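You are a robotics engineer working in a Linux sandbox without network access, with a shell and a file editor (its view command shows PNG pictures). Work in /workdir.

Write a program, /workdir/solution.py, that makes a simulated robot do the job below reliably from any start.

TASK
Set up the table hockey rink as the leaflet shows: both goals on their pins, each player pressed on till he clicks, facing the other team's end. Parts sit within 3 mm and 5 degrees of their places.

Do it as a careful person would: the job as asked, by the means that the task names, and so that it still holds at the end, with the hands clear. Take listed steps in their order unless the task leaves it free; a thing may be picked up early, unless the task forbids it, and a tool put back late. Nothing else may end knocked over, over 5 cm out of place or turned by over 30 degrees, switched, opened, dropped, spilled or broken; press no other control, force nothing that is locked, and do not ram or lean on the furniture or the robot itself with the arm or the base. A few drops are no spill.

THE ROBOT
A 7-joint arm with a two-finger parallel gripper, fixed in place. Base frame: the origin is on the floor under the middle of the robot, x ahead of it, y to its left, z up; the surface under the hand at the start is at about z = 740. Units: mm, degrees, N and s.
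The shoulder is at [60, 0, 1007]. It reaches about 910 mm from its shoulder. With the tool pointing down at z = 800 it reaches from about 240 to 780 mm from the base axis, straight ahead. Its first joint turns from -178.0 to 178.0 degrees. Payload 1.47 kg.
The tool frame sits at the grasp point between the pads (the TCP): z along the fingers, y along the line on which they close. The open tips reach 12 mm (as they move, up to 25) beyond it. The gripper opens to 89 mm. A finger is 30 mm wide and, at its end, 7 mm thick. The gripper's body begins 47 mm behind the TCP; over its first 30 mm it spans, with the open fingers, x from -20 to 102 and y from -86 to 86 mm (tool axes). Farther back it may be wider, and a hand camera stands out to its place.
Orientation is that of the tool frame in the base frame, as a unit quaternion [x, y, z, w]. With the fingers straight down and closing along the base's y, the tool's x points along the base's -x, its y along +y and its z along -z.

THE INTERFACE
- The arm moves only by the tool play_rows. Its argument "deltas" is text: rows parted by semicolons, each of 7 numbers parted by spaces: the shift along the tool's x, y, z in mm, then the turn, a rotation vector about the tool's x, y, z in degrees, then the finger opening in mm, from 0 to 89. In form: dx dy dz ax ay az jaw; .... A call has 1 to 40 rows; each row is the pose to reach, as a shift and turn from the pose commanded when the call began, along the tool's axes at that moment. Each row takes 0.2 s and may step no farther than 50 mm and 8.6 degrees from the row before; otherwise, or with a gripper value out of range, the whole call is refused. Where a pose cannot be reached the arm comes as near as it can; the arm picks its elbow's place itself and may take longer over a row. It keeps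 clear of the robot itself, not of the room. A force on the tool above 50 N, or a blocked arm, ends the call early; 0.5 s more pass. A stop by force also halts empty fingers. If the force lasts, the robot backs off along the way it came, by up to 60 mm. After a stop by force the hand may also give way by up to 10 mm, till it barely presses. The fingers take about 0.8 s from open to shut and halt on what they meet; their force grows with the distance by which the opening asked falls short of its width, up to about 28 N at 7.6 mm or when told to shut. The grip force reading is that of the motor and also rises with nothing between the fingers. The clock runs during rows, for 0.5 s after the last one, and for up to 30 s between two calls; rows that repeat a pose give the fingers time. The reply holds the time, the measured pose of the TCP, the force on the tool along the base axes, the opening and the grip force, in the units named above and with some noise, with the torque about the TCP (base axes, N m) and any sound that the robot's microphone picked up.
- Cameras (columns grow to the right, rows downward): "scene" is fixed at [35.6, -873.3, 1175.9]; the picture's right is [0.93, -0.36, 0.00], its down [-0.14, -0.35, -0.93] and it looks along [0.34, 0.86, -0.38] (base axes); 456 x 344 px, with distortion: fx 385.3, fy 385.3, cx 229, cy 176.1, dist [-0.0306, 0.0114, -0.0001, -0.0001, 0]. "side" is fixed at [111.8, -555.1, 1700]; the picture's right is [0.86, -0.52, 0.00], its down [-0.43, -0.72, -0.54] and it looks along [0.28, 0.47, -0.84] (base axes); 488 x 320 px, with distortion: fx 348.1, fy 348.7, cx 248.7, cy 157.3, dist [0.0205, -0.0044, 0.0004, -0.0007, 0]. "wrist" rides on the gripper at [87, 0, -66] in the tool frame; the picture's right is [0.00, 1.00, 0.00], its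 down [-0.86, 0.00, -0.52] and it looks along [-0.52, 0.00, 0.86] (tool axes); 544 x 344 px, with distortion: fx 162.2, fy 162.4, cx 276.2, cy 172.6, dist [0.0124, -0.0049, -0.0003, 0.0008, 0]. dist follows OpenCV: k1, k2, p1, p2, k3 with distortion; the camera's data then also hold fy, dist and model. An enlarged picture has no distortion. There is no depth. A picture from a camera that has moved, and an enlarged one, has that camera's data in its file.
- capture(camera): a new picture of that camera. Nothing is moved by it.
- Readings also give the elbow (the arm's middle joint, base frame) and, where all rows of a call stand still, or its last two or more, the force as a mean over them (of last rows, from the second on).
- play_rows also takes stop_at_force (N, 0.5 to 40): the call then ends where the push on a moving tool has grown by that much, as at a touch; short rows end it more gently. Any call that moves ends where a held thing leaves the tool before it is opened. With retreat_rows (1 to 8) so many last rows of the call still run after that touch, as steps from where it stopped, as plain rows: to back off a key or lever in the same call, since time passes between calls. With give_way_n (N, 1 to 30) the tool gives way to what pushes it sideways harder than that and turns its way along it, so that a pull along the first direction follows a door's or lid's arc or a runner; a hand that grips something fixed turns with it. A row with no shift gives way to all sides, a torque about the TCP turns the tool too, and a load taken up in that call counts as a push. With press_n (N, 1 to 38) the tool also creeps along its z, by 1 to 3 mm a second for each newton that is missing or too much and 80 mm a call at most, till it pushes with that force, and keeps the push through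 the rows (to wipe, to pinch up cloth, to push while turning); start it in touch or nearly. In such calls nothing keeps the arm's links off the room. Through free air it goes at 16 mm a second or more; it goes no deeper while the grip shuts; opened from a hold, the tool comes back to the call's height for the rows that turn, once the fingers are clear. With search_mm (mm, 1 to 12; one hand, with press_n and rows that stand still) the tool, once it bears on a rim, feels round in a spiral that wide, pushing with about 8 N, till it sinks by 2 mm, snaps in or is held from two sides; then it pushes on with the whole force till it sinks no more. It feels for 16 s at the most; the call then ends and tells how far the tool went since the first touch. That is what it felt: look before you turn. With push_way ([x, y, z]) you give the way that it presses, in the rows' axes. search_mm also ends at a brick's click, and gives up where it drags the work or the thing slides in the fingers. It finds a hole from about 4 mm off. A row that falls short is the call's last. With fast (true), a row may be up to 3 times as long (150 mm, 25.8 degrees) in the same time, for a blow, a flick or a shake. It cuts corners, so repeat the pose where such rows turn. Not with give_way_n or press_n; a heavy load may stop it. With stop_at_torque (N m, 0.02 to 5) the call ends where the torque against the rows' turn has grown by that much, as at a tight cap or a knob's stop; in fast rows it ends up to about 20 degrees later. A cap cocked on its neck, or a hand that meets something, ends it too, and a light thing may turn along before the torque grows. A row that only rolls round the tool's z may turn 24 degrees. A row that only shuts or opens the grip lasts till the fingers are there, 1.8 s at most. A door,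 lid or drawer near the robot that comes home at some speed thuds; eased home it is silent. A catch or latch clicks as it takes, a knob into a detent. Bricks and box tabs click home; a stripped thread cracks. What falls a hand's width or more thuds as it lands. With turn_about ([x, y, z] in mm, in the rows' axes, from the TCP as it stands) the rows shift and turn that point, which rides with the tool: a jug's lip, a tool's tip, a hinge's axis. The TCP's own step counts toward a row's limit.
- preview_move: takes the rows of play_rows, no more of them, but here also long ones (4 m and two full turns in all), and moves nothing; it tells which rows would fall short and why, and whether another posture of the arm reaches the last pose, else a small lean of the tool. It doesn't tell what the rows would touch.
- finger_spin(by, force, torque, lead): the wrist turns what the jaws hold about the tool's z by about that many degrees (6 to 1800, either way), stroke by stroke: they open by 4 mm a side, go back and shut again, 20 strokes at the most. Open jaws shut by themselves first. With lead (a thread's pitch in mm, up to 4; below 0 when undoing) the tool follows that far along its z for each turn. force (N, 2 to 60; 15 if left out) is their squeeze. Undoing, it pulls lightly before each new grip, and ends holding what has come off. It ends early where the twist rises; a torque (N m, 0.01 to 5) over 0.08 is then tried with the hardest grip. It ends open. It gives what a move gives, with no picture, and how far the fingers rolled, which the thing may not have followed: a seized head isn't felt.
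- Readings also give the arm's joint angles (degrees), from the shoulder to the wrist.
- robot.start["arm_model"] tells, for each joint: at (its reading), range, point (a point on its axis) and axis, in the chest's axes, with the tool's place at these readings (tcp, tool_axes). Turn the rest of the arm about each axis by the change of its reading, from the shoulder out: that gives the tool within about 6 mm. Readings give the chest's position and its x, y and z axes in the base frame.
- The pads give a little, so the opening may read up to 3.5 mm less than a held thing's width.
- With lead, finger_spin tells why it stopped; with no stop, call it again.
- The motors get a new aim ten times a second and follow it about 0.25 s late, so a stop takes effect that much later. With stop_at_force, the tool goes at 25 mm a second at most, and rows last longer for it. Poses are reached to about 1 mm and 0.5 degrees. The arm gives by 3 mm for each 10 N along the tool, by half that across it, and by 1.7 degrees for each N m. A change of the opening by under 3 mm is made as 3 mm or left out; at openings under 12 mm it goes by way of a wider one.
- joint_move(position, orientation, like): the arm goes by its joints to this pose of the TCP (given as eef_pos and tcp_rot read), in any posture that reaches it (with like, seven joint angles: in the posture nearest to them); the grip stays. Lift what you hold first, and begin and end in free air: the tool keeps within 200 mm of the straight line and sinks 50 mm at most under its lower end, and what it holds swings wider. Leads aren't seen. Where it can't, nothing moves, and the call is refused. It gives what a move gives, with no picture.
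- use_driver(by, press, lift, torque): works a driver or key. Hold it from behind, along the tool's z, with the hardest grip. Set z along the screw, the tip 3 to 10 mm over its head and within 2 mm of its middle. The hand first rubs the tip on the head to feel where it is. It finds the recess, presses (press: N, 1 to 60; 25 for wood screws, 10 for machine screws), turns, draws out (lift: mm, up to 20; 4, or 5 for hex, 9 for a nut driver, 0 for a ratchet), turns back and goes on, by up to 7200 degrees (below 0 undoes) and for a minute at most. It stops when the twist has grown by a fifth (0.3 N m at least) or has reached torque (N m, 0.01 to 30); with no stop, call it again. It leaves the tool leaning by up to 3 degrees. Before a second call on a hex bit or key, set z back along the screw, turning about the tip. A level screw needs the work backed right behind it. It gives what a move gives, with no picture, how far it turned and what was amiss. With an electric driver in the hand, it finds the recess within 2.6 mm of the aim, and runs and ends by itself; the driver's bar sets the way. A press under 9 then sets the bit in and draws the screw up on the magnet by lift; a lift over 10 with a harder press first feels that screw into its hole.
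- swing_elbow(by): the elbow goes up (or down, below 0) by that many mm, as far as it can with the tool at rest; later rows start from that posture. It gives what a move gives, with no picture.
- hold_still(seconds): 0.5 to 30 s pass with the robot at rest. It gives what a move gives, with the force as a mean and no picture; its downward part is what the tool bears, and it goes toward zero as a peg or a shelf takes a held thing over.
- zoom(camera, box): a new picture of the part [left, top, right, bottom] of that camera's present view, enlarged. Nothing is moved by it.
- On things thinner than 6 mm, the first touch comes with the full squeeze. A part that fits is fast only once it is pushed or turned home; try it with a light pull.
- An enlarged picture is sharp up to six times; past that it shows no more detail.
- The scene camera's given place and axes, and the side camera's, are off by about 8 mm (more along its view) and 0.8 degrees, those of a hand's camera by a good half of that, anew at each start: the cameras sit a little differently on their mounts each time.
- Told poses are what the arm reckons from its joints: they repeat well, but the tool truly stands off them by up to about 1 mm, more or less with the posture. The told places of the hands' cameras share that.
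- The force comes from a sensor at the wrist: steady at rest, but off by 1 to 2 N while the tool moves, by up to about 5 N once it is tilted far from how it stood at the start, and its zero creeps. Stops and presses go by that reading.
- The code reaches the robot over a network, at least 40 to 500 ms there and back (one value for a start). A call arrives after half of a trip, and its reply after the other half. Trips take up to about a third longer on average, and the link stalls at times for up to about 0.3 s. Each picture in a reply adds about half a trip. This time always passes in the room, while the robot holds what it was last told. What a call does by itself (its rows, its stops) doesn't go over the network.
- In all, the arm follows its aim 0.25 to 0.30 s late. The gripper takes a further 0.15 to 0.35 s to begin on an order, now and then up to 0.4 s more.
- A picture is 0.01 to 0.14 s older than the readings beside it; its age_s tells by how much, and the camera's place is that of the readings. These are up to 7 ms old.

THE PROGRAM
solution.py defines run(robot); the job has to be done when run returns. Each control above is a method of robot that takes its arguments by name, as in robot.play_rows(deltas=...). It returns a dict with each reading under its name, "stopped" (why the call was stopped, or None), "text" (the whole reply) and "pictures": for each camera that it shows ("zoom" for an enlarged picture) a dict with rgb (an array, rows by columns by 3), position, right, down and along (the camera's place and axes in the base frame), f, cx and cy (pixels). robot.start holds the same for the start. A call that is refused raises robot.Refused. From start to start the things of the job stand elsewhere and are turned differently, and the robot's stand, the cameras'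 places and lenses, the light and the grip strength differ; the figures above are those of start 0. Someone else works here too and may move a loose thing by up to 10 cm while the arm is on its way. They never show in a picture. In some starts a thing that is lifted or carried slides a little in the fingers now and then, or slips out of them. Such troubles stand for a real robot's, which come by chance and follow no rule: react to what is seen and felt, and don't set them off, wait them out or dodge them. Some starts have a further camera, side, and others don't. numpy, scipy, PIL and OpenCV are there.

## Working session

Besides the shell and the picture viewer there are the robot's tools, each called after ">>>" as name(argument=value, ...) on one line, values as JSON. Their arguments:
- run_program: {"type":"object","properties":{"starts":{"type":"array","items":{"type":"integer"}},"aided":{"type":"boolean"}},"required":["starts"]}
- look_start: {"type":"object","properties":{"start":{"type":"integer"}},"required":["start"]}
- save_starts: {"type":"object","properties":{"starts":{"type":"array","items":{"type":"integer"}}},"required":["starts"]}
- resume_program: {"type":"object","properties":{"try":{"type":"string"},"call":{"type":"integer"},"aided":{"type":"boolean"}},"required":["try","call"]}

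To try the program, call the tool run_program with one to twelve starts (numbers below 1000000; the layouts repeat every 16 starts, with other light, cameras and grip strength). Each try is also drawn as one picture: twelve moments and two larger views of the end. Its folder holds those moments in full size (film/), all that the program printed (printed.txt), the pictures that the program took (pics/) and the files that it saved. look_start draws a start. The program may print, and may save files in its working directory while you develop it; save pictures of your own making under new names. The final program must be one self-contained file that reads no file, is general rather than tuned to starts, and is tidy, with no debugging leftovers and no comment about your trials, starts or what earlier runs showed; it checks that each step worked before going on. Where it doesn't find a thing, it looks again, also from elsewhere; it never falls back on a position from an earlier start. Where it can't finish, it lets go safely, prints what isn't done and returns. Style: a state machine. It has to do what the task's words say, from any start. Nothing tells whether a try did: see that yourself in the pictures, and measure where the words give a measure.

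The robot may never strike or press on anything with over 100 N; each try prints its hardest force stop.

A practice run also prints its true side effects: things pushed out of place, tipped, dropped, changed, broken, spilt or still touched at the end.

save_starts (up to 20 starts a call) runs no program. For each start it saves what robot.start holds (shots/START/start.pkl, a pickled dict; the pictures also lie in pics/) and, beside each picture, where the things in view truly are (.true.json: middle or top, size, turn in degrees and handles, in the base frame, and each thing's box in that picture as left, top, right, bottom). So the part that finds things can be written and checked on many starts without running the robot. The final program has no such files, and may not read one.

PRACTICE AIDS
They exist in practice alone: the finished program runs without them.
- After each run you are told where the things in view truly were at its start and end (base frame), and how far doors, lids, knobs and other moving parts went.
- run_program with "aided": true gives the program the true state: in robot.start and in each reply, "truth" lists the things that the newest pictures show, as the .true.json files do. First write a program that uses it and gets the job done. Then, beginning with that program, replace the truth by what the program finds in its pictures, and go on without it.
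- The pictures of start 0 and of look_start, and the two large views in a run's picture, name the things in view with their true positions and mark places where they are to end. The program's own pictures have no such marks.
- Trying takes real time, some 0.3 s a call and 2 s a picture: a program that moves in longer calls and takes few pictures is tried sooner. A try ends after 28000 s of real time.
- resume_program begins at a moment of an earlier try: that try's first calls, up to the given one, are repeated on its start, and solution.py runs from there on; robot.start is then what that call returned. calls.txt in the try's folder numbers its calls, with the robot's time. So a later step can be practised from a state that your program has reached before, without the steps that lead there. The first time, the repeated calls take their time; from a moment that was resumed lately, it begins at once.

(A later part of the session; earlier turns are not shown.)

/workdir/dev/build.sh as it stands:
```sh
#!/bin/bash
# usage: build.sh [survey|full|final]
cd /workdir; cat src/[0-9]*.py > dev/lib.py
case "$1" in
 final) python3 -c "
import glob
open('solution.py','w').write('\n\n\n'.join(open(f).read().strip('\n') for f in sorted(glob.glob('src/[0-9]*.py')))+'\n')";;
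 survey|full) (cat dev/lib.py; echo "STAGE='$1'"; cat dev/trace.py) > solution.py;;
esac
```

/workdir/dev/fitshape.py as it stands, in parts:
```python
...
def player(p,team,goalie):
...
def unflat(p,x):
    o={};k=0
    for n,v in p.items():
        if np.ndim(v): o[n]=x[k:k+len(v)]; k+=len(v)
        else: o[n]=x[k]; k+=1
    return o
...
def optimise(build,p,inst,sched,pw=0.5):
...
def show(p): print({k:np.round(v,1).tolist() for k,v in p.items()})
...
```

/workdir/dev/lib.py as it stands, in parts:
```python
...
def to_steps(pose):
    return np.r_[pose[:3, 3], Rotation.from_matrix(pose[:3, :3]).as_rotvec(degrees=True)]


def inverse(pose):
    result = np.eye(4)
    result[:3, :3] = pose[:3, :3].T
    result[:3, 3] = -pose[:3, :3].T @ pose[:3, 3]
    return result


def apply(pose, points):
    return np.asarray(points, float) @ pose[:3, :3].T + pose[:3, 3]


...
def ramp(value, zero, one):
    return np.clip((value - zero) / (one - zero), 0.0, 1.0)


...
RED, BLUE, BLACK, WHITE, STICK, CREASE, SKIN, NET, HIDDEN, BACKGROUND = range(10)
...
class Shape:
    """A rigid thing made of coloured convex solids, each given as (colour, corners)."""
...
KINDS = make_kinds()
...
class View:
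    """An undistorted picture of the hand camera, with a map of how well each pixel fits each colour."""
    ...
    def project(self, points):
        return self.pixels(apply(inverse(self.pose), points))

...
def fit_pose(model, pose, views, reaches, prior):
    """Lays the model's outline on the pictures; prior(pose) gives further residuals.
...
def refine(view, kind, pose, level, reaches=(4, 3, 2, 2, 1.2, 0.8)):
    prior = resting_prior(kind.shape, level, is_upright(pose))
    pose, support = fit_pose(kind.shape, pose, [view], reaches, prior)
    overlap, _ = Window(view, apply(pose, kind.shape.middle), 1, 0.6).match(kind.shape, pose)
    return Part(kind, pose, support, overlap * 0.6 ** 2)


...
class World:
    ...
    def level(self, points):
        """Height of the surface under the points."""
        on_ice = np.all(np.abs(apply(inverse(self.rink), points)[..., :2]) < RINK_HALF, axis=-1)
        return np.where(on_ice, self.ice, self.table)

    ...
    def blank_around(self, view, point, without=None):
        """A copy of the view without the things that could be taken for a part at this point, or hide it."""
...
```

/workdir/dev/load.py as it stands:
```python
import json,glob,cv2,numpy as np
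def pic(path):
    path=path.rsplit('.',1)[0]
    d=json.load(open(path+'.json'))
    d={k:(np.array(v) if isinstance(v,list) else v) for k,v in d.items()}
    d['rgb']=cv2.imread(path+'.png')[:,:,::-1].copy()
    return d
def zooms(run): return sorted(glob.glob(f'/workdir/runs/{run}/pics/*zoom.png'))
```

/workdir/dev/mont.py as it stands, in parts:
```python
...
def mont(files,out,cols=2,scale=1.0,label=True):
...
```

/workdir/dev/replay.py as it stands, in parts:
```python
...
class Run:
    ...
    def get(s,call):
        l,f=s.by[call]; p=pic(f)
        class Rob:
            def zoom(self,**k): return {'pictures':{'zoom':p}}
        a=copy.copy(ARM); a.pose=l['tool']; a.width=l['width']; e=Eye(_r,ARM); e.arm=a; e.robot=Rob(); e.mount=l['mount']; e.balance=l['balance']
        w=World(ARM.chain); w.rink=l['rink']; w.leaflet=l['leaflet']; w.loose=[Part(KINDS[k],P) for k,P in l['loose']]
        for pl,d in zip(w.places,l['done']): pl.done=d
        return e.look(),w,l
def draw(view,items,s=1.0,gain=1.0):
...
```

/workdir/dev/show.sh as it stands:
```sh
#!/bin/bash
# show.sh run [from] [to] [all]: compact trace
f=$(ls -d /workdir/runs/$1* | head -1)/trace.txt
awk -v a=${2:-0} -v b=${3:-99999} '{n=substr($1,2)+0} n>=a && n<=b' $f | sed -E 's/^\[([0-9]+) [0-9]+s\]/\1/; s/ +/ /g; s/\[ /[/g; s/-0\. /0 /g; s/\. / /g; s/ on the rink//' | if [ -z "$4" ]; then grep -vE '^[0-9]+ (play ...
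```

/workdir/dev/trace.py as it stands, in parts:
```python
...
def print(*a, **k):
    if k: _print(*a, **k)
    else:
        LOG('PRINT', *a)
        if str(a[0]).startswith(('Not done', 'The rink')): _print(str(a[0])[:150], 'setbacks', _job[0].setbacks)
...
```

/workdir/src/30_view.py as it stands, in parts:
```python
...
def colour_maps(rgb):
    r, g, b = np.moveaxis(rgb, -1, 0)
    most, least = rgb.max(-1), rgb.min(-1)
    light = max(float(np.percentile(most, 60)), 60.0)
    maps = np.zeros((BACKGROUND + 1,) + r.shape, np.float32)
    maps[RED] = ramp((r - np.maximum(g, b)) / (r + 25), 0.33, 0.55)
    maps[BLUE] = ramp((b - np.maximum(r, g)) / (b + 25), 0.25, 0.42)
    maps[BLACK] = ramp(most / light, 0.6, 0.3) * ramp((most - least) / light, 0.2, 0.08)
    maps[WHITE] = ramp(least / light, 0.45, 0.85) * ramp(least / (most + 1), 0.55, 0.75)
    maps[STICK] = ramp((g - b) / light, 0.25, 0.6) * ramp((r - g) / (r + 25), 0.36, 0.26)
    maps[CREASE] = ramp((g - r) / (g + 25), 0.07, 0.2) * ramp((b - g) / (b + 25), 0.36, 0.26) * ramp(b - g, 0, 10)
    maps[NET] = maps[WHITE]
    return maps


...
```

```bash
cd /workdir && cut -c1-200 runs/011_start13/trace.txt
```

```text
[195 377s]     play_ [530.1 182.7 881.2] w 42.1 F [-0.2 -0.3 -0. ] q [44, 13, -24, 116, 7, 52, -71]  
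[196 377s] SEE first [ 0.9 -0.4 -0.8 -0.1 -0.4  1.1] 0.45
[197 379s]     play_ [529.7 180.3 873.4] w 42.1 F [-0.2 -0.2 -0.1] q [43, 14, -23, 118, 6, 50, -75]  
[198 381s]     play_ [530.  180.1 829.3] w 42.1 F [-0.1 -0.2  0.1] q [42, 18, -21, 119, 9, 44, -77]  
[199 384s]     play_ [530.1 180.2 829.6] w 24.3 F [-0.  -0.2  0.3] q [42, 18, -22, 119, 10, 44, -77]  
[200 385s]     play_ [530.2 180.  829.6] w 24.3 F [-0.1 -0.   0.2] q [41, 18, -21, 119, 10, 44, -78]  
[200 385s] twist [0.07, 0.02, -0.29] 92.43085650089141 24.3
[201 387s]     play_ [530.2 179.8 829.6] w 24.3 F [ 0.3 -0.3  0.2] q [41, 18, -21, 119, 10, 45, -80]  
[201 387s] twist [0.11, 0.22, -0.24] 94.4581427091163 24.3
[202 388s]     play_ [530.3 179.6 829.5] w 24.8 F [ 0.6 -0.6 -0. ] q [40, 18, -20, 119, 9, 45, -82]  
[202 388s] twist [0.12, 0.09, -0.35] 96.32370148699766 24.8
[203 390s]     play_ [530.3 179.8 829.6] w 24.8 F [ 1.  -0.5  0.1] q [40, 18, -20, 119, 9, 44, -84]  
[203 390s] twist [0.11, 0.22, -0.36] 98.27518716828821 24.8
[204 392s]     play_ [530.6 180.2 829.4] w 43.2 F [ 0.  -0.5  0.1] q [40, 18, -20, 119, 9, 44, -84]  
[205 394s]     play_ [530.5 180.1 874.7] w 43.2 F [-0.2 -0.6  0. ] q [40, 13, -20, 117, 6, 50, -82]  
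[206 394s] SEE 8 [ 0.6 -0.3 -0.5 -0.  -0.3  0.4] 0.4
[207 396s]     play_ [529.9 180.4 873.4] w 43.2 F [-0.2 -0.4 -0.1] q [41, 14, -21, 117, 7, 51, -74]  
[208 398s]     play_ [530.  180.4 829.5] w 43.2 F [ 0.  -0.4 -0.2] q [43, 18, -23, 120, 10, 44, -76]  
[209 401s]     play_ [530.1 180.4 829.6] w 24.3 F [-0.  -0.4  0.1] q [43, 18, -23, 120, 10, 44, -76]  
[210 402s]     play_ [530.1 180.6 829.6] w 24.3 F [ 0.2 -0.3 -0.1] q [43, 18, -23, 119, 10, 44, -75]  
[210 402s] twist [0.04, -0.01, 0.25] 88.70340403185287 24.3
[211 404s]     play_ [530.1 180.6 829.6] w 24.3 F [ 0.  -0.2  0.1] q [43, 18, -23, 119, 10, 44, -73]  
[211 404s] twist [0.03, -0.02, 0.22] 86.67591222247702 24.3
[212 405s]     play_ [530.  181.2 829.5] w 24.3 F [ 0.2 -0.   0.1] q [44, 18, -24, 120, 10, 44, -71]  
[212 405s] twist [0.05, -0.02, 0.25] 84.48568673468787 24.3
[213 407s]     play_ [529.9 180.8 829.5] w 24.3 F [0.9 1.5 0. ] q [44, 18, -24, 120, 10, 43, -69]  
[213 407s] twist [0.08, -0.08, 0.23] 82.70587273563697 24.3
[214 409s]     play_ [530.  180.8 829.5] w 24.3 F [ 1.   1.2 -0.5] q [44, 18, -24, 120, 10, 43, -69]  
[215 411s]     play_ [530.  180.8 829.5] w 24.3 F [ 1.3  0.6 -5.7] q [44, 18, -24, 120, 10, 44, -69]  
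[216 412s]     play_ [530.  180.5 830. ] w 24.3 F [ 0.8  0.1 -7.6] q [44, 18, -24, 120, 10, 44, -69]  
[217 414s]     play_ [530.  180.7 829.5] w 24.3 F [-1.8 -0.8 -0.3] q [44, 18, -24, 120, 10, 44, -68]  
[218 417s]     play_ [529.9 180.7 829.9] w 41.6 F [-0.1 -0.3 -0.5] q [44, 18, -24, 119, 10, 44, -68]  
[219 419s]     play_ [529.9 180.5 874.6] w 41.6 F [ 0.1 -0.2 -0. ] q [44, 14, -24, 117, 7, 50, -66]  
[220 419s] SEE -8 [ 0.3 -0.1 -0.4 -0.  -0.   0.2] 0.5
```

```bash
cd /workdir/dev && cat > t1.py <<'EOF'
from replay import *
r=Run('010'); ims=[]
for c in (194,274,323,529,606,676):
    v,w,l=r.get(c); pl=w.places[l['place']]; T=w.rink@pl.pose
    P,s=fit_pose(pl.kind.shape,T,[v],(4,2.5,1.5,0.8),lambda o:to_steps(inverse(T)@o)*(0.1,0.1,0.5,1,1,0))
    print(c,to_steps(inverse(T)@P),s)
    im=draw(v,[(pl.kind.shape,P)],2.0); u=(v.project(apply(T,(6,0,28)))*2).astype(int)
    x=int(np.clip(u[0]-220,0,im.shape[1]-440)); y=int(np.clip(u[1]-220,0,im.shape[0]-440)); ims.append(im[y:y+440,x:x+440])
mont(ims,'/workdir/v/a.png',3)
EOF
python3 t1.py; cat mont.py
```

```text
194 [ 1.  -0.3 -0.9 -0.  -0.5  0.2] 0.4314085841178894
274 [-0.6 -1.1 -0.6 -0.1  0.2 -0.7] 0.49672195315361023
323 [-1.   0.  -0.5  0.   0.1 -0.5] 0.6030364036560059
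529 [-0.3 -0.8 -0.5 -0.   0.2 -1.2] 0.6458243131637573
606 [-0.6 -0.6 -0.5  0.   0.2 -0.1] 0.6717061400413513
676 [-0.6 -0.2 -0.6  0.   0.2 -3.5] 0.6810532808303833
import sys,cv2,numpy as np
def mont(files,out,cols=2,scale=1.0,label=True):
    ims=[]
    for f in files:
        i=cv2.imread(f) if isinstance(f,str) else f
        if scale!=1: i=cv2.resize(i,None,fx=scale,fy=scale,interpolation=cv2.INTER_CUBIC if scale>1 else cv2.INTER_AREA)
        if label and isinstance(f,str): cv2.putText(i,f.split('/')[-1][:-4],(3,14),0,0.45,(0,255,255),1)
        ims.append(i)
    H=max(i.shape[0] for i in ims);W=max(i.shape[1] for i in ims)
    rows=(len(ims)+cols-1)//cols
    o=np.zeros((rows*H,cols*W,3),np.uint8)
    for k,i in enumerate(ims): o[k//cols*H:k//cols*H+i.shape[0],k%cols*W:k%cols*W+i.shape[1]]=i
    cv2.imwrite(out,o)
if __name__=='__main__':
    mont(sys.argv[4:],sys.argv[1],int(sys.argv[2]),float(sys.argv[3]))
```

View /workdir/v/a.png

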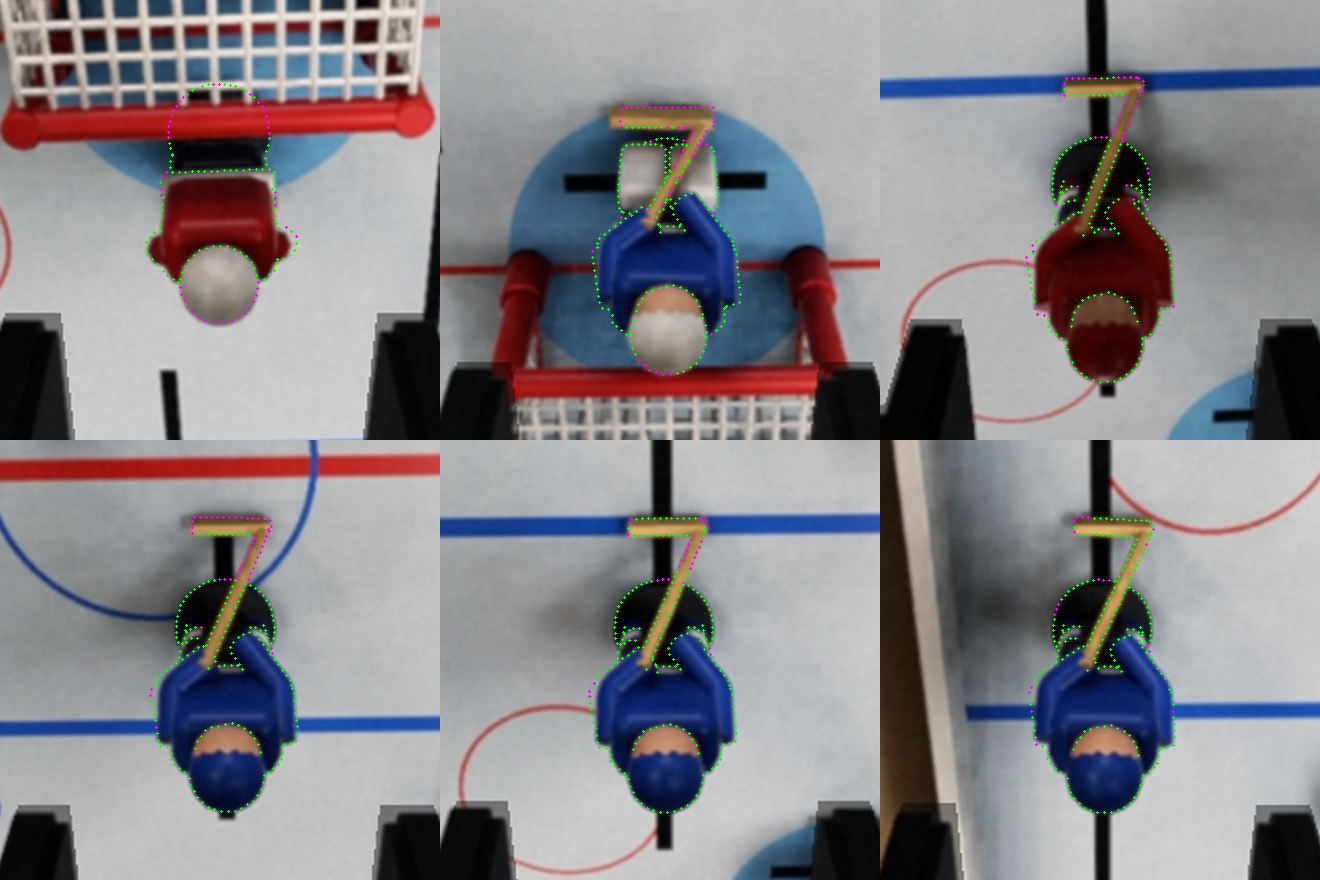

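```bash
cd /workdir/dev && cat fitshape.py | head -90; dev=1; ../dev/show.sh 010 0 700 | grep -E "== approach|look_again|load|== take" | cut -c1-120 | head -90
```

```text
import sys; sys.path.insert(0,'/workdir/dev')
from lib import *
from load import *
from mont import mont
from fitrink import draw
import pickle
np.set_printoptions(precision=2,suppress=True,linewidth=160)
PP=dict(br=11,bh=3.5,tr=6.2,ly=5.5,lr=3.3,sr=3.7,s0=9,s1=11.5,hx=12.5,hy=18,hz=11,hc=22,hb=2.2,tx=14,ty=22,tz=23,tc=39,tb=2.5,tcx=0,ex=14.6,ey=22.6,ez=2.8,ec=32,kx=0.5,kz=56.7,kr=6.3,fx=2,fz=55,fr=5.8,ar=2.7,
 r0=[0,-11,46],r1=[6,-10,37],r2=[11,-4,30],l0=[0,11,46],l1=[5,10,38],l2=[11,3,36],
 st0=[11,3,39],st1=[25,-3,4],str_=1.2,b0=[25,-3,3],b1=[25,10,3],bt=2,bz=4.5,
 gs0=[11,3,39],gs1=[17,-5,5],gb0=[17,-6,4],gb1=[17,9,4],gbt=2.2,gbz=6.5,px=8,py=5.5,pz=15,psx=6,psy=9,psz=22,pb=1.5)
def blade(a,b,t,h):
    a,b=np.array(a),np.array(b); n=unit(np.cross(b-a,EZ))
    return np.array([e+s*t/2*n+u*h/2*EZ for e in (a,b) for s in (-1,1) for u in (-1,1)])
def player(p,team,goalie):
    globals().update(p)
    S=[(BLACK,rod((0,0,0),(0,0,bh),br,20)),(BLACK,rod((0,0,3),(0,0,18),tr)),(BLACK,block((0,0,hc),(hx,hy,hz),0,hb)),
       (team,block((tcx,0,tc),(tx,ty,tz),0,tb)),(WHITE,block((tcx,0,ec),(ex,ey,ez),0,0.8)),(WHITE if goalie else team,ball((kx,0,kz),kr)),(SKIN,ball((fx,0,fz),fr,40)),
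       (team,rod(r0,r1,ar,8)),(team,rod(r1,r2,ar,8)),(team,rod(l0,l1,ar,8)),(team,rod(l1,l2,ar,8))]
    if goalie:
        S+=[(WHITE,block((px,s*py,pz),(psx,psy,psz),0,pb)) for s in (-1,1)]+[(STICK,rod(gs0,gs1,str_,6)),(STICK,blade(gb0,gb1,gbt,gbz))]
    else:
        for s in (-1,1): S+=[(team,rod((0,s*ly,3),(0,s*ly,18),lr,10)),(WHITE,rod((0,s*ly,s0),(0,s*ly,s1),sr,10))]
        S+=[(STICK,rod(st0,st1,str_,6)),(STICK,blade(b0,b1,bt,bz))]
    return S
GP=dict(pr=3.5,ph=44,cr=5.2,c0=1,ch=14,xr=3,xz=41.5,nx=-34.3,ny=32.3,nz=42.4,fz0=1.5,fr0=1.7,fx0=-33.4,fy0=31)
def goal(p,*_):
    globals().update(p)
    S=[(RED,rod((0,-32,xz),(0,32,xz),xr)),(NET,block((nx/2,0,nz-0.6),(-nx,2*ny,1.2))),(NET,block((nx+0.6,0,nz/2+1.5),(1.2,2*ny,nz-3))),(RED,rod((fx0,-fy0,1.6),(fx0,fy0,1.6),fr0,6))]
    for s in (-1,1): S+=[(RED,rod((0,s*32,10),(0,s*32,ph),pr)),(RED,rod((0,s*32,c0),(0,s*32,ch),cr)),(RED,rod((0,s*fy0,1.6),(fx0,s*fy0,1.6),fr0,6)),(NET,block((nx/2,s*(ny-0.6),nz/2+1.5),(-nx,1.2,nz-3)))]
    return S
def flat(p): return np.concatenate([np.atleast_1d(v) for v in p.values()]).astype(float)
def unflat(p,x):
    o={};k=0
    for n,v in p.items():
        if np.ndim(v): o[n]=x[k:k+len(v)]; k+=len(v)
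        else: o[n]=x[k]; k+=1
    return o
def bary(points,S):
    V=np.vstack([c for _,c in S]); idx=[];k=0
    for _,c in S:
        n=len(c)
        if n<=48: idx+=[(k+i,k+j) for i in range(n) for j in range(i)]
        else:
            sx=ConvexHull(c).simplices; idx+=[(k+a,k+b) for t in sx for a,b in ((t[0],t[1]),(t[1],t[2]),(t[0],t[2]))]
        k+=n
    idx=np.array(idx); A=V[idx[:,0]].astype(np.float32);D=(V[idx[:,1]]-A).astype(np.float32)
    Q=points[:,None].astype(np.float32)-A
    t=np.clip((Q*D).sum(2)/((D**2).sum(1)+1e-9),0,1)
    j=((Q-t[...,None]*D)**2).sum(2).argmin(1)
    return idx[j],t[np.arange(len(j)),j].astype(float)
def lying(C,yaw,side,cx):
    x=np.array([np.cos(np.radians(yaw)),np.sin(np.radians(yaw)),0]); T=np.eye(4); T[:3,:3]=np.column_stack([x,side*EZ,np.cross(x,side*EZ)])
    return shift(C)@T@shift(-cx,0,-31.5)
def optimise(build,p,inst,sched,pw=0.5):
    x0=flat(p)
    for reach,free in sched:
        data=[]
        for I in inst:
            S=build(p,*I['args']); M=Shape(S)
            E=[e for e in (find_edges(v,M,I['T'],reach) for v in I['views']) if e]
            data.append((I,E,[bary(e.points,S) for e in E]))
        n=len(inst); xp=flat(p); m=len(xp) if free else 0
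        def mis(x):
            q=unflat(p,xp+x[6*n:]) if free else p; out=[]
            for k,(I,E,B) in enumerate(data):
                V=np.vstack([c for _,c in build(q,*I['args'])]); T=moved(I['T'],x[6*k:6*k+6],np.array([0,0,30.]))
                for e,(ij,t) in zip(E,B):
                    e.points=V[ij[:,0]]*(1-t[:,None])+V[ij[:,1]]*t[:,None]
                    out.append(e.misses(inverse(e.view.pose)@T))
            return np.concatenate(out)
        w=np.concatenate([e.weights for _,E,_ in data for e in E]); x=np.zeros(6*n+m)
        for sc in (1,0.5):
            soft=soften(mis(x),w,sc*reach)
            x=x+solve_step(lambda d:np.r_[soft*mis(x+d),0.3*(x+d),pw*((xp+(x+d)[6*n:]-x0) if free else np.zeros(0))],len(x))
        r=mis(x)
        for k,I in enumerate(inst): I['T']=moved(I['T'],x[6*k:6*k+6],np.array([0,0,30.]))
        if free: p=unflat(p,xp+x[6*n:])
        print(reach,free,np.median(abs(r[w>0.5])).round(3),w.mean().round(2),flush=True)
    return p
def show(p): print({k:np.round(v,1).tolist() for k,v in p.items()})
if __name__=='__main__':
    mount=np.load('/workdir/dev/mount15.npy'); Z=zooms('006_start15')[16:]
    V=[View(pic(z),mount) for z in Z]
    if sys.argv[1]=='p':
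        inst=[dict(args=(RED,False),views=V[:7],T=lying([454,321,752],-81,1,7)),dict(args=(BLUE,True),views=V[7:14],T=lying([549,321,752],-8,-1,3.5)),dict(args=(BLUE,False),views=V[14:21],T=lying([314,476,751],-106,-1,7))]
        p=optimise(player,PP,inst,[(3,0),(3,0),(2,0),(2,0),(3,1),(3,1),(2,1),(2,1),(1.5,1),(1,1),(1,1),(0.7,1)],0.3); build=player
    else:
        inst=[dict(args=(),views=V[21:],T=shift(348,334,740)@turn(EZ,-43)@shift(15,0,0))]
        p=optimise(goal,GP,inst,[(4,0),(3,0),(2,0),(2,1),(1.5,1),(1,1),(1,1),(0.7,1)],0.3); build=goal
40 == approach goal at (180, -0) seat tw-90 lean0 op89 c0.0
43 look_again True [-0.1 -0.2 0 -0.1 -0.2 0.2]
44 == take goal at (180, -0) seat tw-90 lean0 op89 c0.0
49 load 0.67 [0 0.5 0.6 0.3 0.1 0.4] w 65.9
53 load 0.61 [-0.3 -1 -0.5 -0.4 -0.2 -0.3] w 65.9
55 load 0.59 [0.6 0.1 -0.6 0.3 -0.2 0.4] w 65.9
64 == approach goal at (-180, 0) seat tw-99 lean0 op89 c0.0
66 look_again True [0.1 0.3 0 0.1 -0.2 -0.1]
67 == take goal at (-180, 0) seat tw-99 lean0 op89 c0.0
72 load 0.7 [0.8 -0.1 0 -0.3 -0.1 0 ] w 65.9
75 load 0.44 [0.2 0.2 0.4 0 -0.8 0.1] w 65.9
77 load 0.47 [-0.9 0.1 0.1 0.6 0.7 0 ] w 65.9
88 == approach goal at (-180, 0) seat tw-114 lean0 op89 c0.0
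90 look_again True [0.9 -0.7 -3.2 0.3 -2.1 -1.8]
91 == take goal at (-180, 0) seat tw-116 lean0 op89 c0.0
97 load 0.52 [0.4 0.2 -0.5 0.1 -0.8 0.3] w 65.9
100 load 0.5 [0 -0.3 1.1 -0.7 -0.5 -0.3] w 65.9
102 load 0.52 [-0.3 0.2 -0.6 0.7 0.4 0.1] w 65.9
114 == approach red goalie at (-158, 0) bring nearer tw95 lean30 op36 c9.5
117 look_again True [-0.4 1.6 -0.3 1.4 0 1.3]
118 == take red goalie at (-158, 0) bring nearer tw95 lean30 op36 c9.5
123 load 0.48 [-0.9 -0.7 -0.4 3.5 -0.3 -1.6] w 21.3
125 load 0.22 [0 0 0 0 0 0.] w 20.8
130 == approach red goalie at (-158, 0) stand up tw82 lean20 op36 c0.0
132 look_again True [0.7 -1.4 -0.8 -0.9 -0.2 -4.6]
133 == take red goalie at (-158, 0) stand up tw82 lean20 op36 c0.0
138 load 0.35 [-0.5 -1.2 1 -0.2 -0.6 -1.2] w 21.3
140 load 0.32 [1.2 0.2 0.8 -0.4 0.1 0.4] w 21.3
145 == approach red goalie at (-158, 0) seat tw10 lean0 op42 c1.0
147 look_again True [0.1 1 0 0.1 0.1 0.1]
148 == take red goalie at (-158, 0) seat tw10 lean0 op42 c1.0
153 load 0.63 [-1.1 -0.4 1.7 -0.8 0.7 -1.2] w 24.3
156 load 0.59 [1.1 0.4 -0.9 0.2 -0.6 0.4] w 24.3
158 load 0.54 [-1.8 -0.2 1.8 0.1 0.6 -0.9] w 24.3
194 == approach blue goalie at (158, -0) stand up tw-91 lean10 op44 c2.5
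196 look_again False [0 0 0 0 0 0.]
199 == approach blue goalie at (158, -0) stand up tw-91 lean20 op36 c0.0
201 look_again True [-0.3 0.5 -0.4 0 0 -0.1]
202 == take blue goalie at (158, -0) stand up tw-91 lean20 op36 c0.0
207 load 0.3 [0 0 0 0 0 0.] w 20.8
210 load 0.37 [1.3 2.1 2.2 2.7 -2.4 0.2] w 20.8
215 == approach blue goalie at (158, -0) seat tw-0 lean0 op42 c0.0
217 look_again True [-0.6 -0.6 0 0 0.1 0.4]
218 == take blue goalie at (158, -0) seat tw0 lean0 op42 c0.0
223 load 0.49 [-2.1 0.5 1.6 0.4 0.8 -0.9] w 24.3
226 load 0.54 [1.3 -0.6 -0.4 -0.4 -0.5 -0.5] w 24.3
228 load 0.48 [0 -0.2 0 0.1 0.3 0.1] w 24.3
274 == approach red skater at (-35, -15) stand up tw-143 lean20 op40 c0.0
277 look_again True [0.2 0 -0.9 1 -0.2 0.8]
278 == take red skater at (-35, -15) stand up tw-143 lean20 op40 c0.0
283 load 0.2 [0 0 0 0 0 0.] w 22.4
285 load 0.32 [1 -3.4 -2.3 -7.1 1.6 -10.6] w 22.4
290 == approach red skater at (-85, 50) seat tw6 lean0 op42 c0.0
292 look_again True [0.6 -0.4 0 0 0.2 -12.7]
295 look_again True [-0.2 -0.2 0 0 0 -0.4]
296 == take red skater at (-85, 50) seat tw-7 lean0 op42 c0.0
301 load 0.58 [-0.5 0 -0.1 0.7 -0.1 -0.2] w 24.3
304 load 0.48 [-0.4 0.5 0.7 0.1 0.1 0 ] w 24.3
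306 load 0.51 [-1.3 -0.1 1.3 0.3 0.7 -0.9] w 24.3
323 == approach red skater at (85, 98) stand up tw128 lean20 op40 c0.0
326 look_again True [-0.5 -0.3 -0.1 0 0.1 -0.9]
327 == take red skater at (85, 98) stand up tw129 lean20 op40 c0.0
332 load 0.46 [1.8 -2.5 1.2 -0.3 -1.9 -2.3] w 21.3
334 load 0.51 [-1.5 0 3.7 -1.7 -2.7 0.4] w 21.3
339 == approach red skater at (-35, -15) seat tw9 lean0 op42 c1.0
341 look_again True [0.7 0.8 0 0 0.2 -6.1]
342 == take red skater at (-35, -15) seat tw3 lean0 op42 c1.0
347 load 0.66 [0.7 0.4 0 0.3 -0.5 0.3] w 24.3
350 load 0.66 [0.7 -0.5 -0.3 -0.1 -0.4 -0.2] w 24.3
352 load 0.7 [-0.1 -0.5 0 0 -0.2 0.1] w 24.3
383 == approach red skater at (85, 98) stand up tw-52 lean20 op40 c0.0
385 look_again True [-0.2 -0.3 -0.5 -0.3 0.2 -1.7]
386 == take red skater at (85, 98) stand up tw-51 lean20 op40 c0.0
391 load 0.26 [0 0 0 0 0 0.] w 22.4
394 load 0.39 [0.3 -3.1 -0.3 -6 0.6 -10 ] w 22.4
399 == approach red skater at (85, 98) seat tw-155 lean0 op42 c0.0
402 look_again True [0 -0.1 0 0 0.1 -13.6]
405 look_again True [0.1 -0.1 0 0.1 0 -0.9]
406 == take red skater at (85, 98) seat tw-170 lean0 op42 c0.0
411 load 0.51 [0.7 0.2 0.1 0.5 -0.7 -0.5] w 24.3
414 load 0.45 [-1 0.1 0.6 0 0 0 ] w 24.3
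416 load 0.48 [-1 -0.2 1.1 0 0.7 -0.4] w 24.3
451 == approach blue skater at (85, -50) stand up tw-172 lean10 op40 c0.7
453 look_again True [0.3 0.4 0.3 0.3 0.2 1.1]
454 == take blue skater at (85, -50) stand up tw-172 lean10 op40 c0.7
459 load 0.59 [-1 0.2 1.3 -0.3 -0.9 3.6] w 22.7
462 load 0.48 [1 -0.4 -0.5 -0.9 0.2 0.2] w 22.7
467 == approach blue skater at (35, 15) seat tw-116 lean0 op42 c0.0
469 look_again True [-1.3 1.3 0 0 0.2 -3.6]
470 == take blue skater at (35, 15) seat tw-120 lean0 op42 c0.0
```

```bash
cd /workdir && python3 - <<'EOF'
import re
p='src/30_view.py'; s=open(p).read()
s=s.replace("""    maps[STICK] = ramp((g - b) / light, 0.25, 0.6) * ramp((r - g) / (r + 25), 0.36, 0.26)
""","""    maps[STICK] = ((ramp((g - b) / light, 0.25, 0.6) + ramp((g - b) / (g + 25), 0.08, 0.26)) / 2
                   * ramp((r - g) / (r + 25), 0.36, 0.26))
""")
open(p,'w').write(s)
EOF
dev/build.sh; cd dev; tail -8 fitshape.py; cat > fit2.py <<'EOF'
from fitshape import *
from replay import Run, draw as rdraw
r=Run('010'); p=pickle.load(open('fit_p.pkl','rb')); print(type(p))
EOF
python3 fit2.py; cat load.py; ../dev/show.sh 010 470 700 | grep -E "look_again|load" | cut -c1-60 | tr '\n' ';'
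```

```text
        inst=[dict(args=(),views=V[21:],T=shift(348,334,740)@turn(EZ,-43)@shift(15,0,0))]
        p=optimise(goal,GP,inst,[(4,0),(3,0),(2,0),(2,1),(1.5,1),(1,1),(1,1),(0.7,1)],0.3); build=goal
    show(p); pickle.dump((p,[I['T'] for I in inst]),open(f'/workdir/dev/fit_{sys.argv[1]}.pkl','wb'))
    ims=[]
    for I in inst:
        M=Shape(build(p,*I['args'])); print(I['T'][:3].round(3).tolist(),apply(I['T'],M.middle),M.corners.min(0),M.corners.max(0),apply(I['T'],M.corners)[:,2].min())
        ims+=[draw(v,find_edges(v,M,I['T'],0.7),I['T'],1) for v in (I['views'][0:6:2] if len(inst)>1 else I['views'][1:])]
    mont(ims,'/workdir/v/'+sys.argv[1]+'.png',3)
<class 'tuple'>
import json,glob,cv2,numpy as np
def pic(path):
    path=path.rsplit('.',1)[0]
    d=json.load(open(path+'.json'))
    d={k:(np.array(v) if isinstance(v,list) else v) for k,v in d.items()}
    d['rgb']=cv2.imread(path+'.png')[:,:,::-1].copy()
    return d
def zooms(run): return sorted(glob.glob(f'/workdir/runs/{run}/pics/*zoom.png'))
476 load 0.45 [-0.4 0.2 1.1 0.4 0.4 -0.5] w 24.3;480 load 0.6 [1.2 -0.3 -1.2 -0.1 -0.7 0.4] w 24.3;482 load 0.64 [-0.9 0 1.2 0.3 0.5 -0.3] w 24.3;531 look_again True [0.3 0.7 -0.2 1 0 1.7];538 load 0.53 [-0.3 1.9 1.2 1.5 -0.9 5.2] w 21.3;541 load 0.59 [0.3 0.2 0.7 0.3 0 -0.1] w 21.3;548 look_again True [0.2 -0.4 0 0.1 0.1 -2.2];555 load 0.51 [-0.6 0.5 1.1 1 0 -0.3] w 24.3;559 load 0.66 [0.9 -0.7 -0.8 -0.1 -0.4 -0.2] w 24.3;561 load 0.7 [-0.5 0.1 0.2 0 0.3 0 ] w 24.3;609 look_again True [0.1 0.6 -0.3 0.4 0.1 -0.7];615 load 0.6 [-0.1 1.4 0.3 1.3 -0.3 3.7] w 20.8;617 load 0.51 [0.3 -0.4 1.3 -0.8 -0.5 0.4] w 20.8;624 look_again True [-0.2 -0.6 0 0 0.1 -0.3];630 load 0.45 [-1.3 0.4 1.1 0.5 0.4 -0.4] w 24.3;634 load 0.68 [0.9 -0.6 -0.8 -0.1 -0.9 0.2] w 24.3;636 load 0.7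 [-0.4 0.2 0.4 0 0.2 -0.1] w 24.3;
```

```bash
cd /workdir/dev && python3 - <<'EOF'
s=open('fitshape.py').read()
s=s.replace("""            q=unflat(p,xp+x[6*n:]) if free else p; out=[]
""","""            q=unflat(p,xp+x[6*n:]) if free else p; out=[]; key=x[6*n:].tobytes()
            if key not in cache: cache[key]={a:np.vstack([c for _,c in build(q,*a)]) for a in {I['args'] for I in inst}}
""").replace("V=np.vstack([c for _,c in build(q,*I['args'])]); T=","V=cache[key][I['args']]; T=").replace("n=len(inst); xp","cache={}; n=len(inst); xp")
open('fitshape.py','w').write(s)
EOF
cat > fit2.py <<'EOF'
from fitshape import *
from replay import Run, draw as rdraw
r=Run('010'); p,Ts=pickle.load(open('fit_p.pkl','rb')); show(p)
mount=np.load('/workdir/dev/mount15.npy'); Z=zooms('006_start15')[16:]; V=[View(pic(z),mount) for z in Z[:21]]
inst=[dict(args=a,views=V[7*k:7*k+7],T=Ts[k]) for k,a in enumerate([(RED,False),(BLUE,True),(BLUE,False)])]
A=lambda k:(k.colour,'goalie' in k.name)
for c in (147,217,295,341,405,469,548,624,117,132,201,277,326,385,453,531,609):
    v,w,l=r.get(c); k=w.places[l['place']].kind
    part=min((q for q in w.loose if q.kind is k),key=lambda q:np.linalg.norm(q.middle-l['tool'][:3,3]))
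    v=w.blank_around(v,part.middle,part); inst.append(dict(args=A(k),views=[v],T=refine(v,k,part.pose,float(w.level(part.middle))).pose,c=c))
for c in (274,323,383,451,529,606,676):
    v,w,l=r.get(c); pl=w.places[l['place']]; inst.append(dict(args=A(pl.kind),views=[v],T=w.rink@pl.pose,c=c))
for c in (158,228,306,352,416,482,561,636):
    v,w,l=r.get(c); inst.append(dict(args=A(KINDS[l['load'][0]]),views=[v],T=l['tool']@l['load'][1],c=c))
p=optimise(player,p,inst,[(2,0),(1.5,0),(2,1),(1.5,1),(1.2,1),(1,1),(0.8,1),(0.7,1)],0.5)
show(p); pickle.dump((p,[I['T'] for I in inst]),open('fit_p2.pkl','wb'))
ims=[]
for I in inst[3:]:
    if I['c'] in (217,295,201,277,274,323,529,676,228,306,385,405):
        v=I['views'][0]; im=rdraw(v,[(Shape(player(p,*I['args'])),I['T'])],1.6); u=(v.project(apply(I['T'],(6,0,28)))*1.6).astype(int)
        x=int(np.clip(u[0]-180,0,im.shape[1]-360)); y=int(np.clip(u[1]-180,0,im.shape[0]-360)); ims.append(im[y:y+360,x:x+360])
    if I['c'] in (274,323,383,451,529,606,676):
        v,w,l=r.get(I['c']); print(I['c'],to_steps(inverse(w.rink@w.places[l['place']].pose)@I['T']))
mont(ims,'/workdir/v/a.png',4)
EOF
time python3 fit2.py
```

```text
{'br': 10.7, 'bh': 3.8, 'tr': 6.1, 'ly': 5.2, 'lr': 3.6, 'sr': 4.0, 's0': 9.3, 's1': 11.6, 'hx': 12.2, 'hy': 18.5, 'hz': 10.9, 'hc': 22.5, 'hb': 2.1, 'tx': 12.9, 'ty': 20.0, 'tz': 21.4, 'tc': 38.8, 'tb': 2.4, 'tcx': -0.2, 'ex': 14.6, 'ey': 20.9, 'ez': 3.0, 'ec': 32.4, 'kx': 0.0, 'kz': 56.7, 'kr': 6.5, 'fx': 2.0, 'fz': 54.6, 'fr': 5.9, 'ar': 2.9, 'r0': [-0.5, -10.1, 45.8], 'r1': [5.5, -9.6, 38.6], 'r2': [10.9, -3.0, 29.7], 'l0': [-0.5, 9.5, 46.0], 'l1': [4.9, 11.4, 37.4], 'l2': [11.0, 2.9, 36.0], 'st0': [11.0, 4.2, 38.9], 'st1': [24.5, -8.4, 2.6], 'str_': 1.1, 'b0': [24.2, -8.4, 3.6], 'b1': [24.0, 7.0, 3.6], 'bt':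 1.7, 'bz': 4.6, 'gs0': [11.3, 4.1, 38.5], 'gs1': [16.7, -7.8, 5.9], 'gb0': [17.0, -9.7, 4.7], 'gb1': [18.6, 9.5, 4.1], 'gbt': 1.0, 'gbz': 5.9, 'px': 8.8, 'py': 5.0, 'pz': 14.8, 'psx': 5.8, 'psy': 9.2, 'psz': 21.5, 'pb': 1.2}
2 0 0.204 0.84
1.5 0 0.197 0.84
2 1 0.166 0.85
1.5 1 0.153 0.84
1.2 1 0.145 0.83
1 1 0.141 0.83
0.8 1 0.134 0.82
0.7 1 0.128 0.82
{'br': 10.8, 'bh': 3.7, 'tr': 6.1, 'ly': 5.4, 'lr': 3.6, 'sr': 4.0, 's0': 9.4, 's1': 11.5, 'hx': 12.2, 'hy': 17.4, 'hz': 11.1, 'hc': 22.6, 'hb': 1.7, 'tx': 12.9, 'ty': 19.2, 'tz': 21.2, 'tc': 38.7, 'tb': 2.2, 'tcx': -0.2, 'ex': 14.7, 'ey': 20.8, 'ez': 3.0, 'ec': 32.3, 'kx': 0.1, 'kz': 56.6, 'kr': 6.5, 'fx': 1.9, 'fz': 54.7, 'fr': 6.1, 'ar': 2.9, 'r0': [-0.0, -9.5, 45.9], 'r1': [5.6, -9.6, 38.6], 'r2': [11.0, -3.0, 29.7], 'l0': [-0.0, 9.6, 45.8], 'l1': [5.5, 9.7, 37.9], 'l2': [11.1, 3.3, 35.7], 'st0': [11.0, 4.0, 38.6], 'st1': [24.5, -8.2, 2.7], 'str_': 1.3, 'b0': [24.0, -8.8, 3.5], 'b1': [24.0, 7.0, 3.6], 'bt': 2.2, 'bz': 4.5, 'gs0': [11.1, 4.0, 38.5], 'gs1': [16.6, -7.6, 5.9], 'gb0': [16.9, -9.0, 4.7], 'gb1': [16.9, 11.8, 4.3], 'gbt': 2.2, 'gbz': 6.3, 'px': 8.9, 'py': 5.1, 'pz': 14.8, 'psx': 5.9, 'psy': 8.9, 'psz': 21.4, 'pb': 1.2}
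274 [-0.1 -0.7 -0.4  0.1 -0.2 -2.6]
323 [-0.9  0.  -0.3  0.   0.1 -0.5]
383 [-0.3  0.1  0.   0.   0.2  0.2]
451 [-0.5  0.5  0.1  0.   0.2 -0.3]
529 [ 0.2 -0.8  0.3  0.   0.2 -1.1]
606 [-0.3 -0.6  0.3  0.1  0.4 -0.1]
676 [-0.1 -0.2  0.7  0.   0.4 -3.3]
real	0m45.193s
user	1m4.628s
sys	0m1.498s
```

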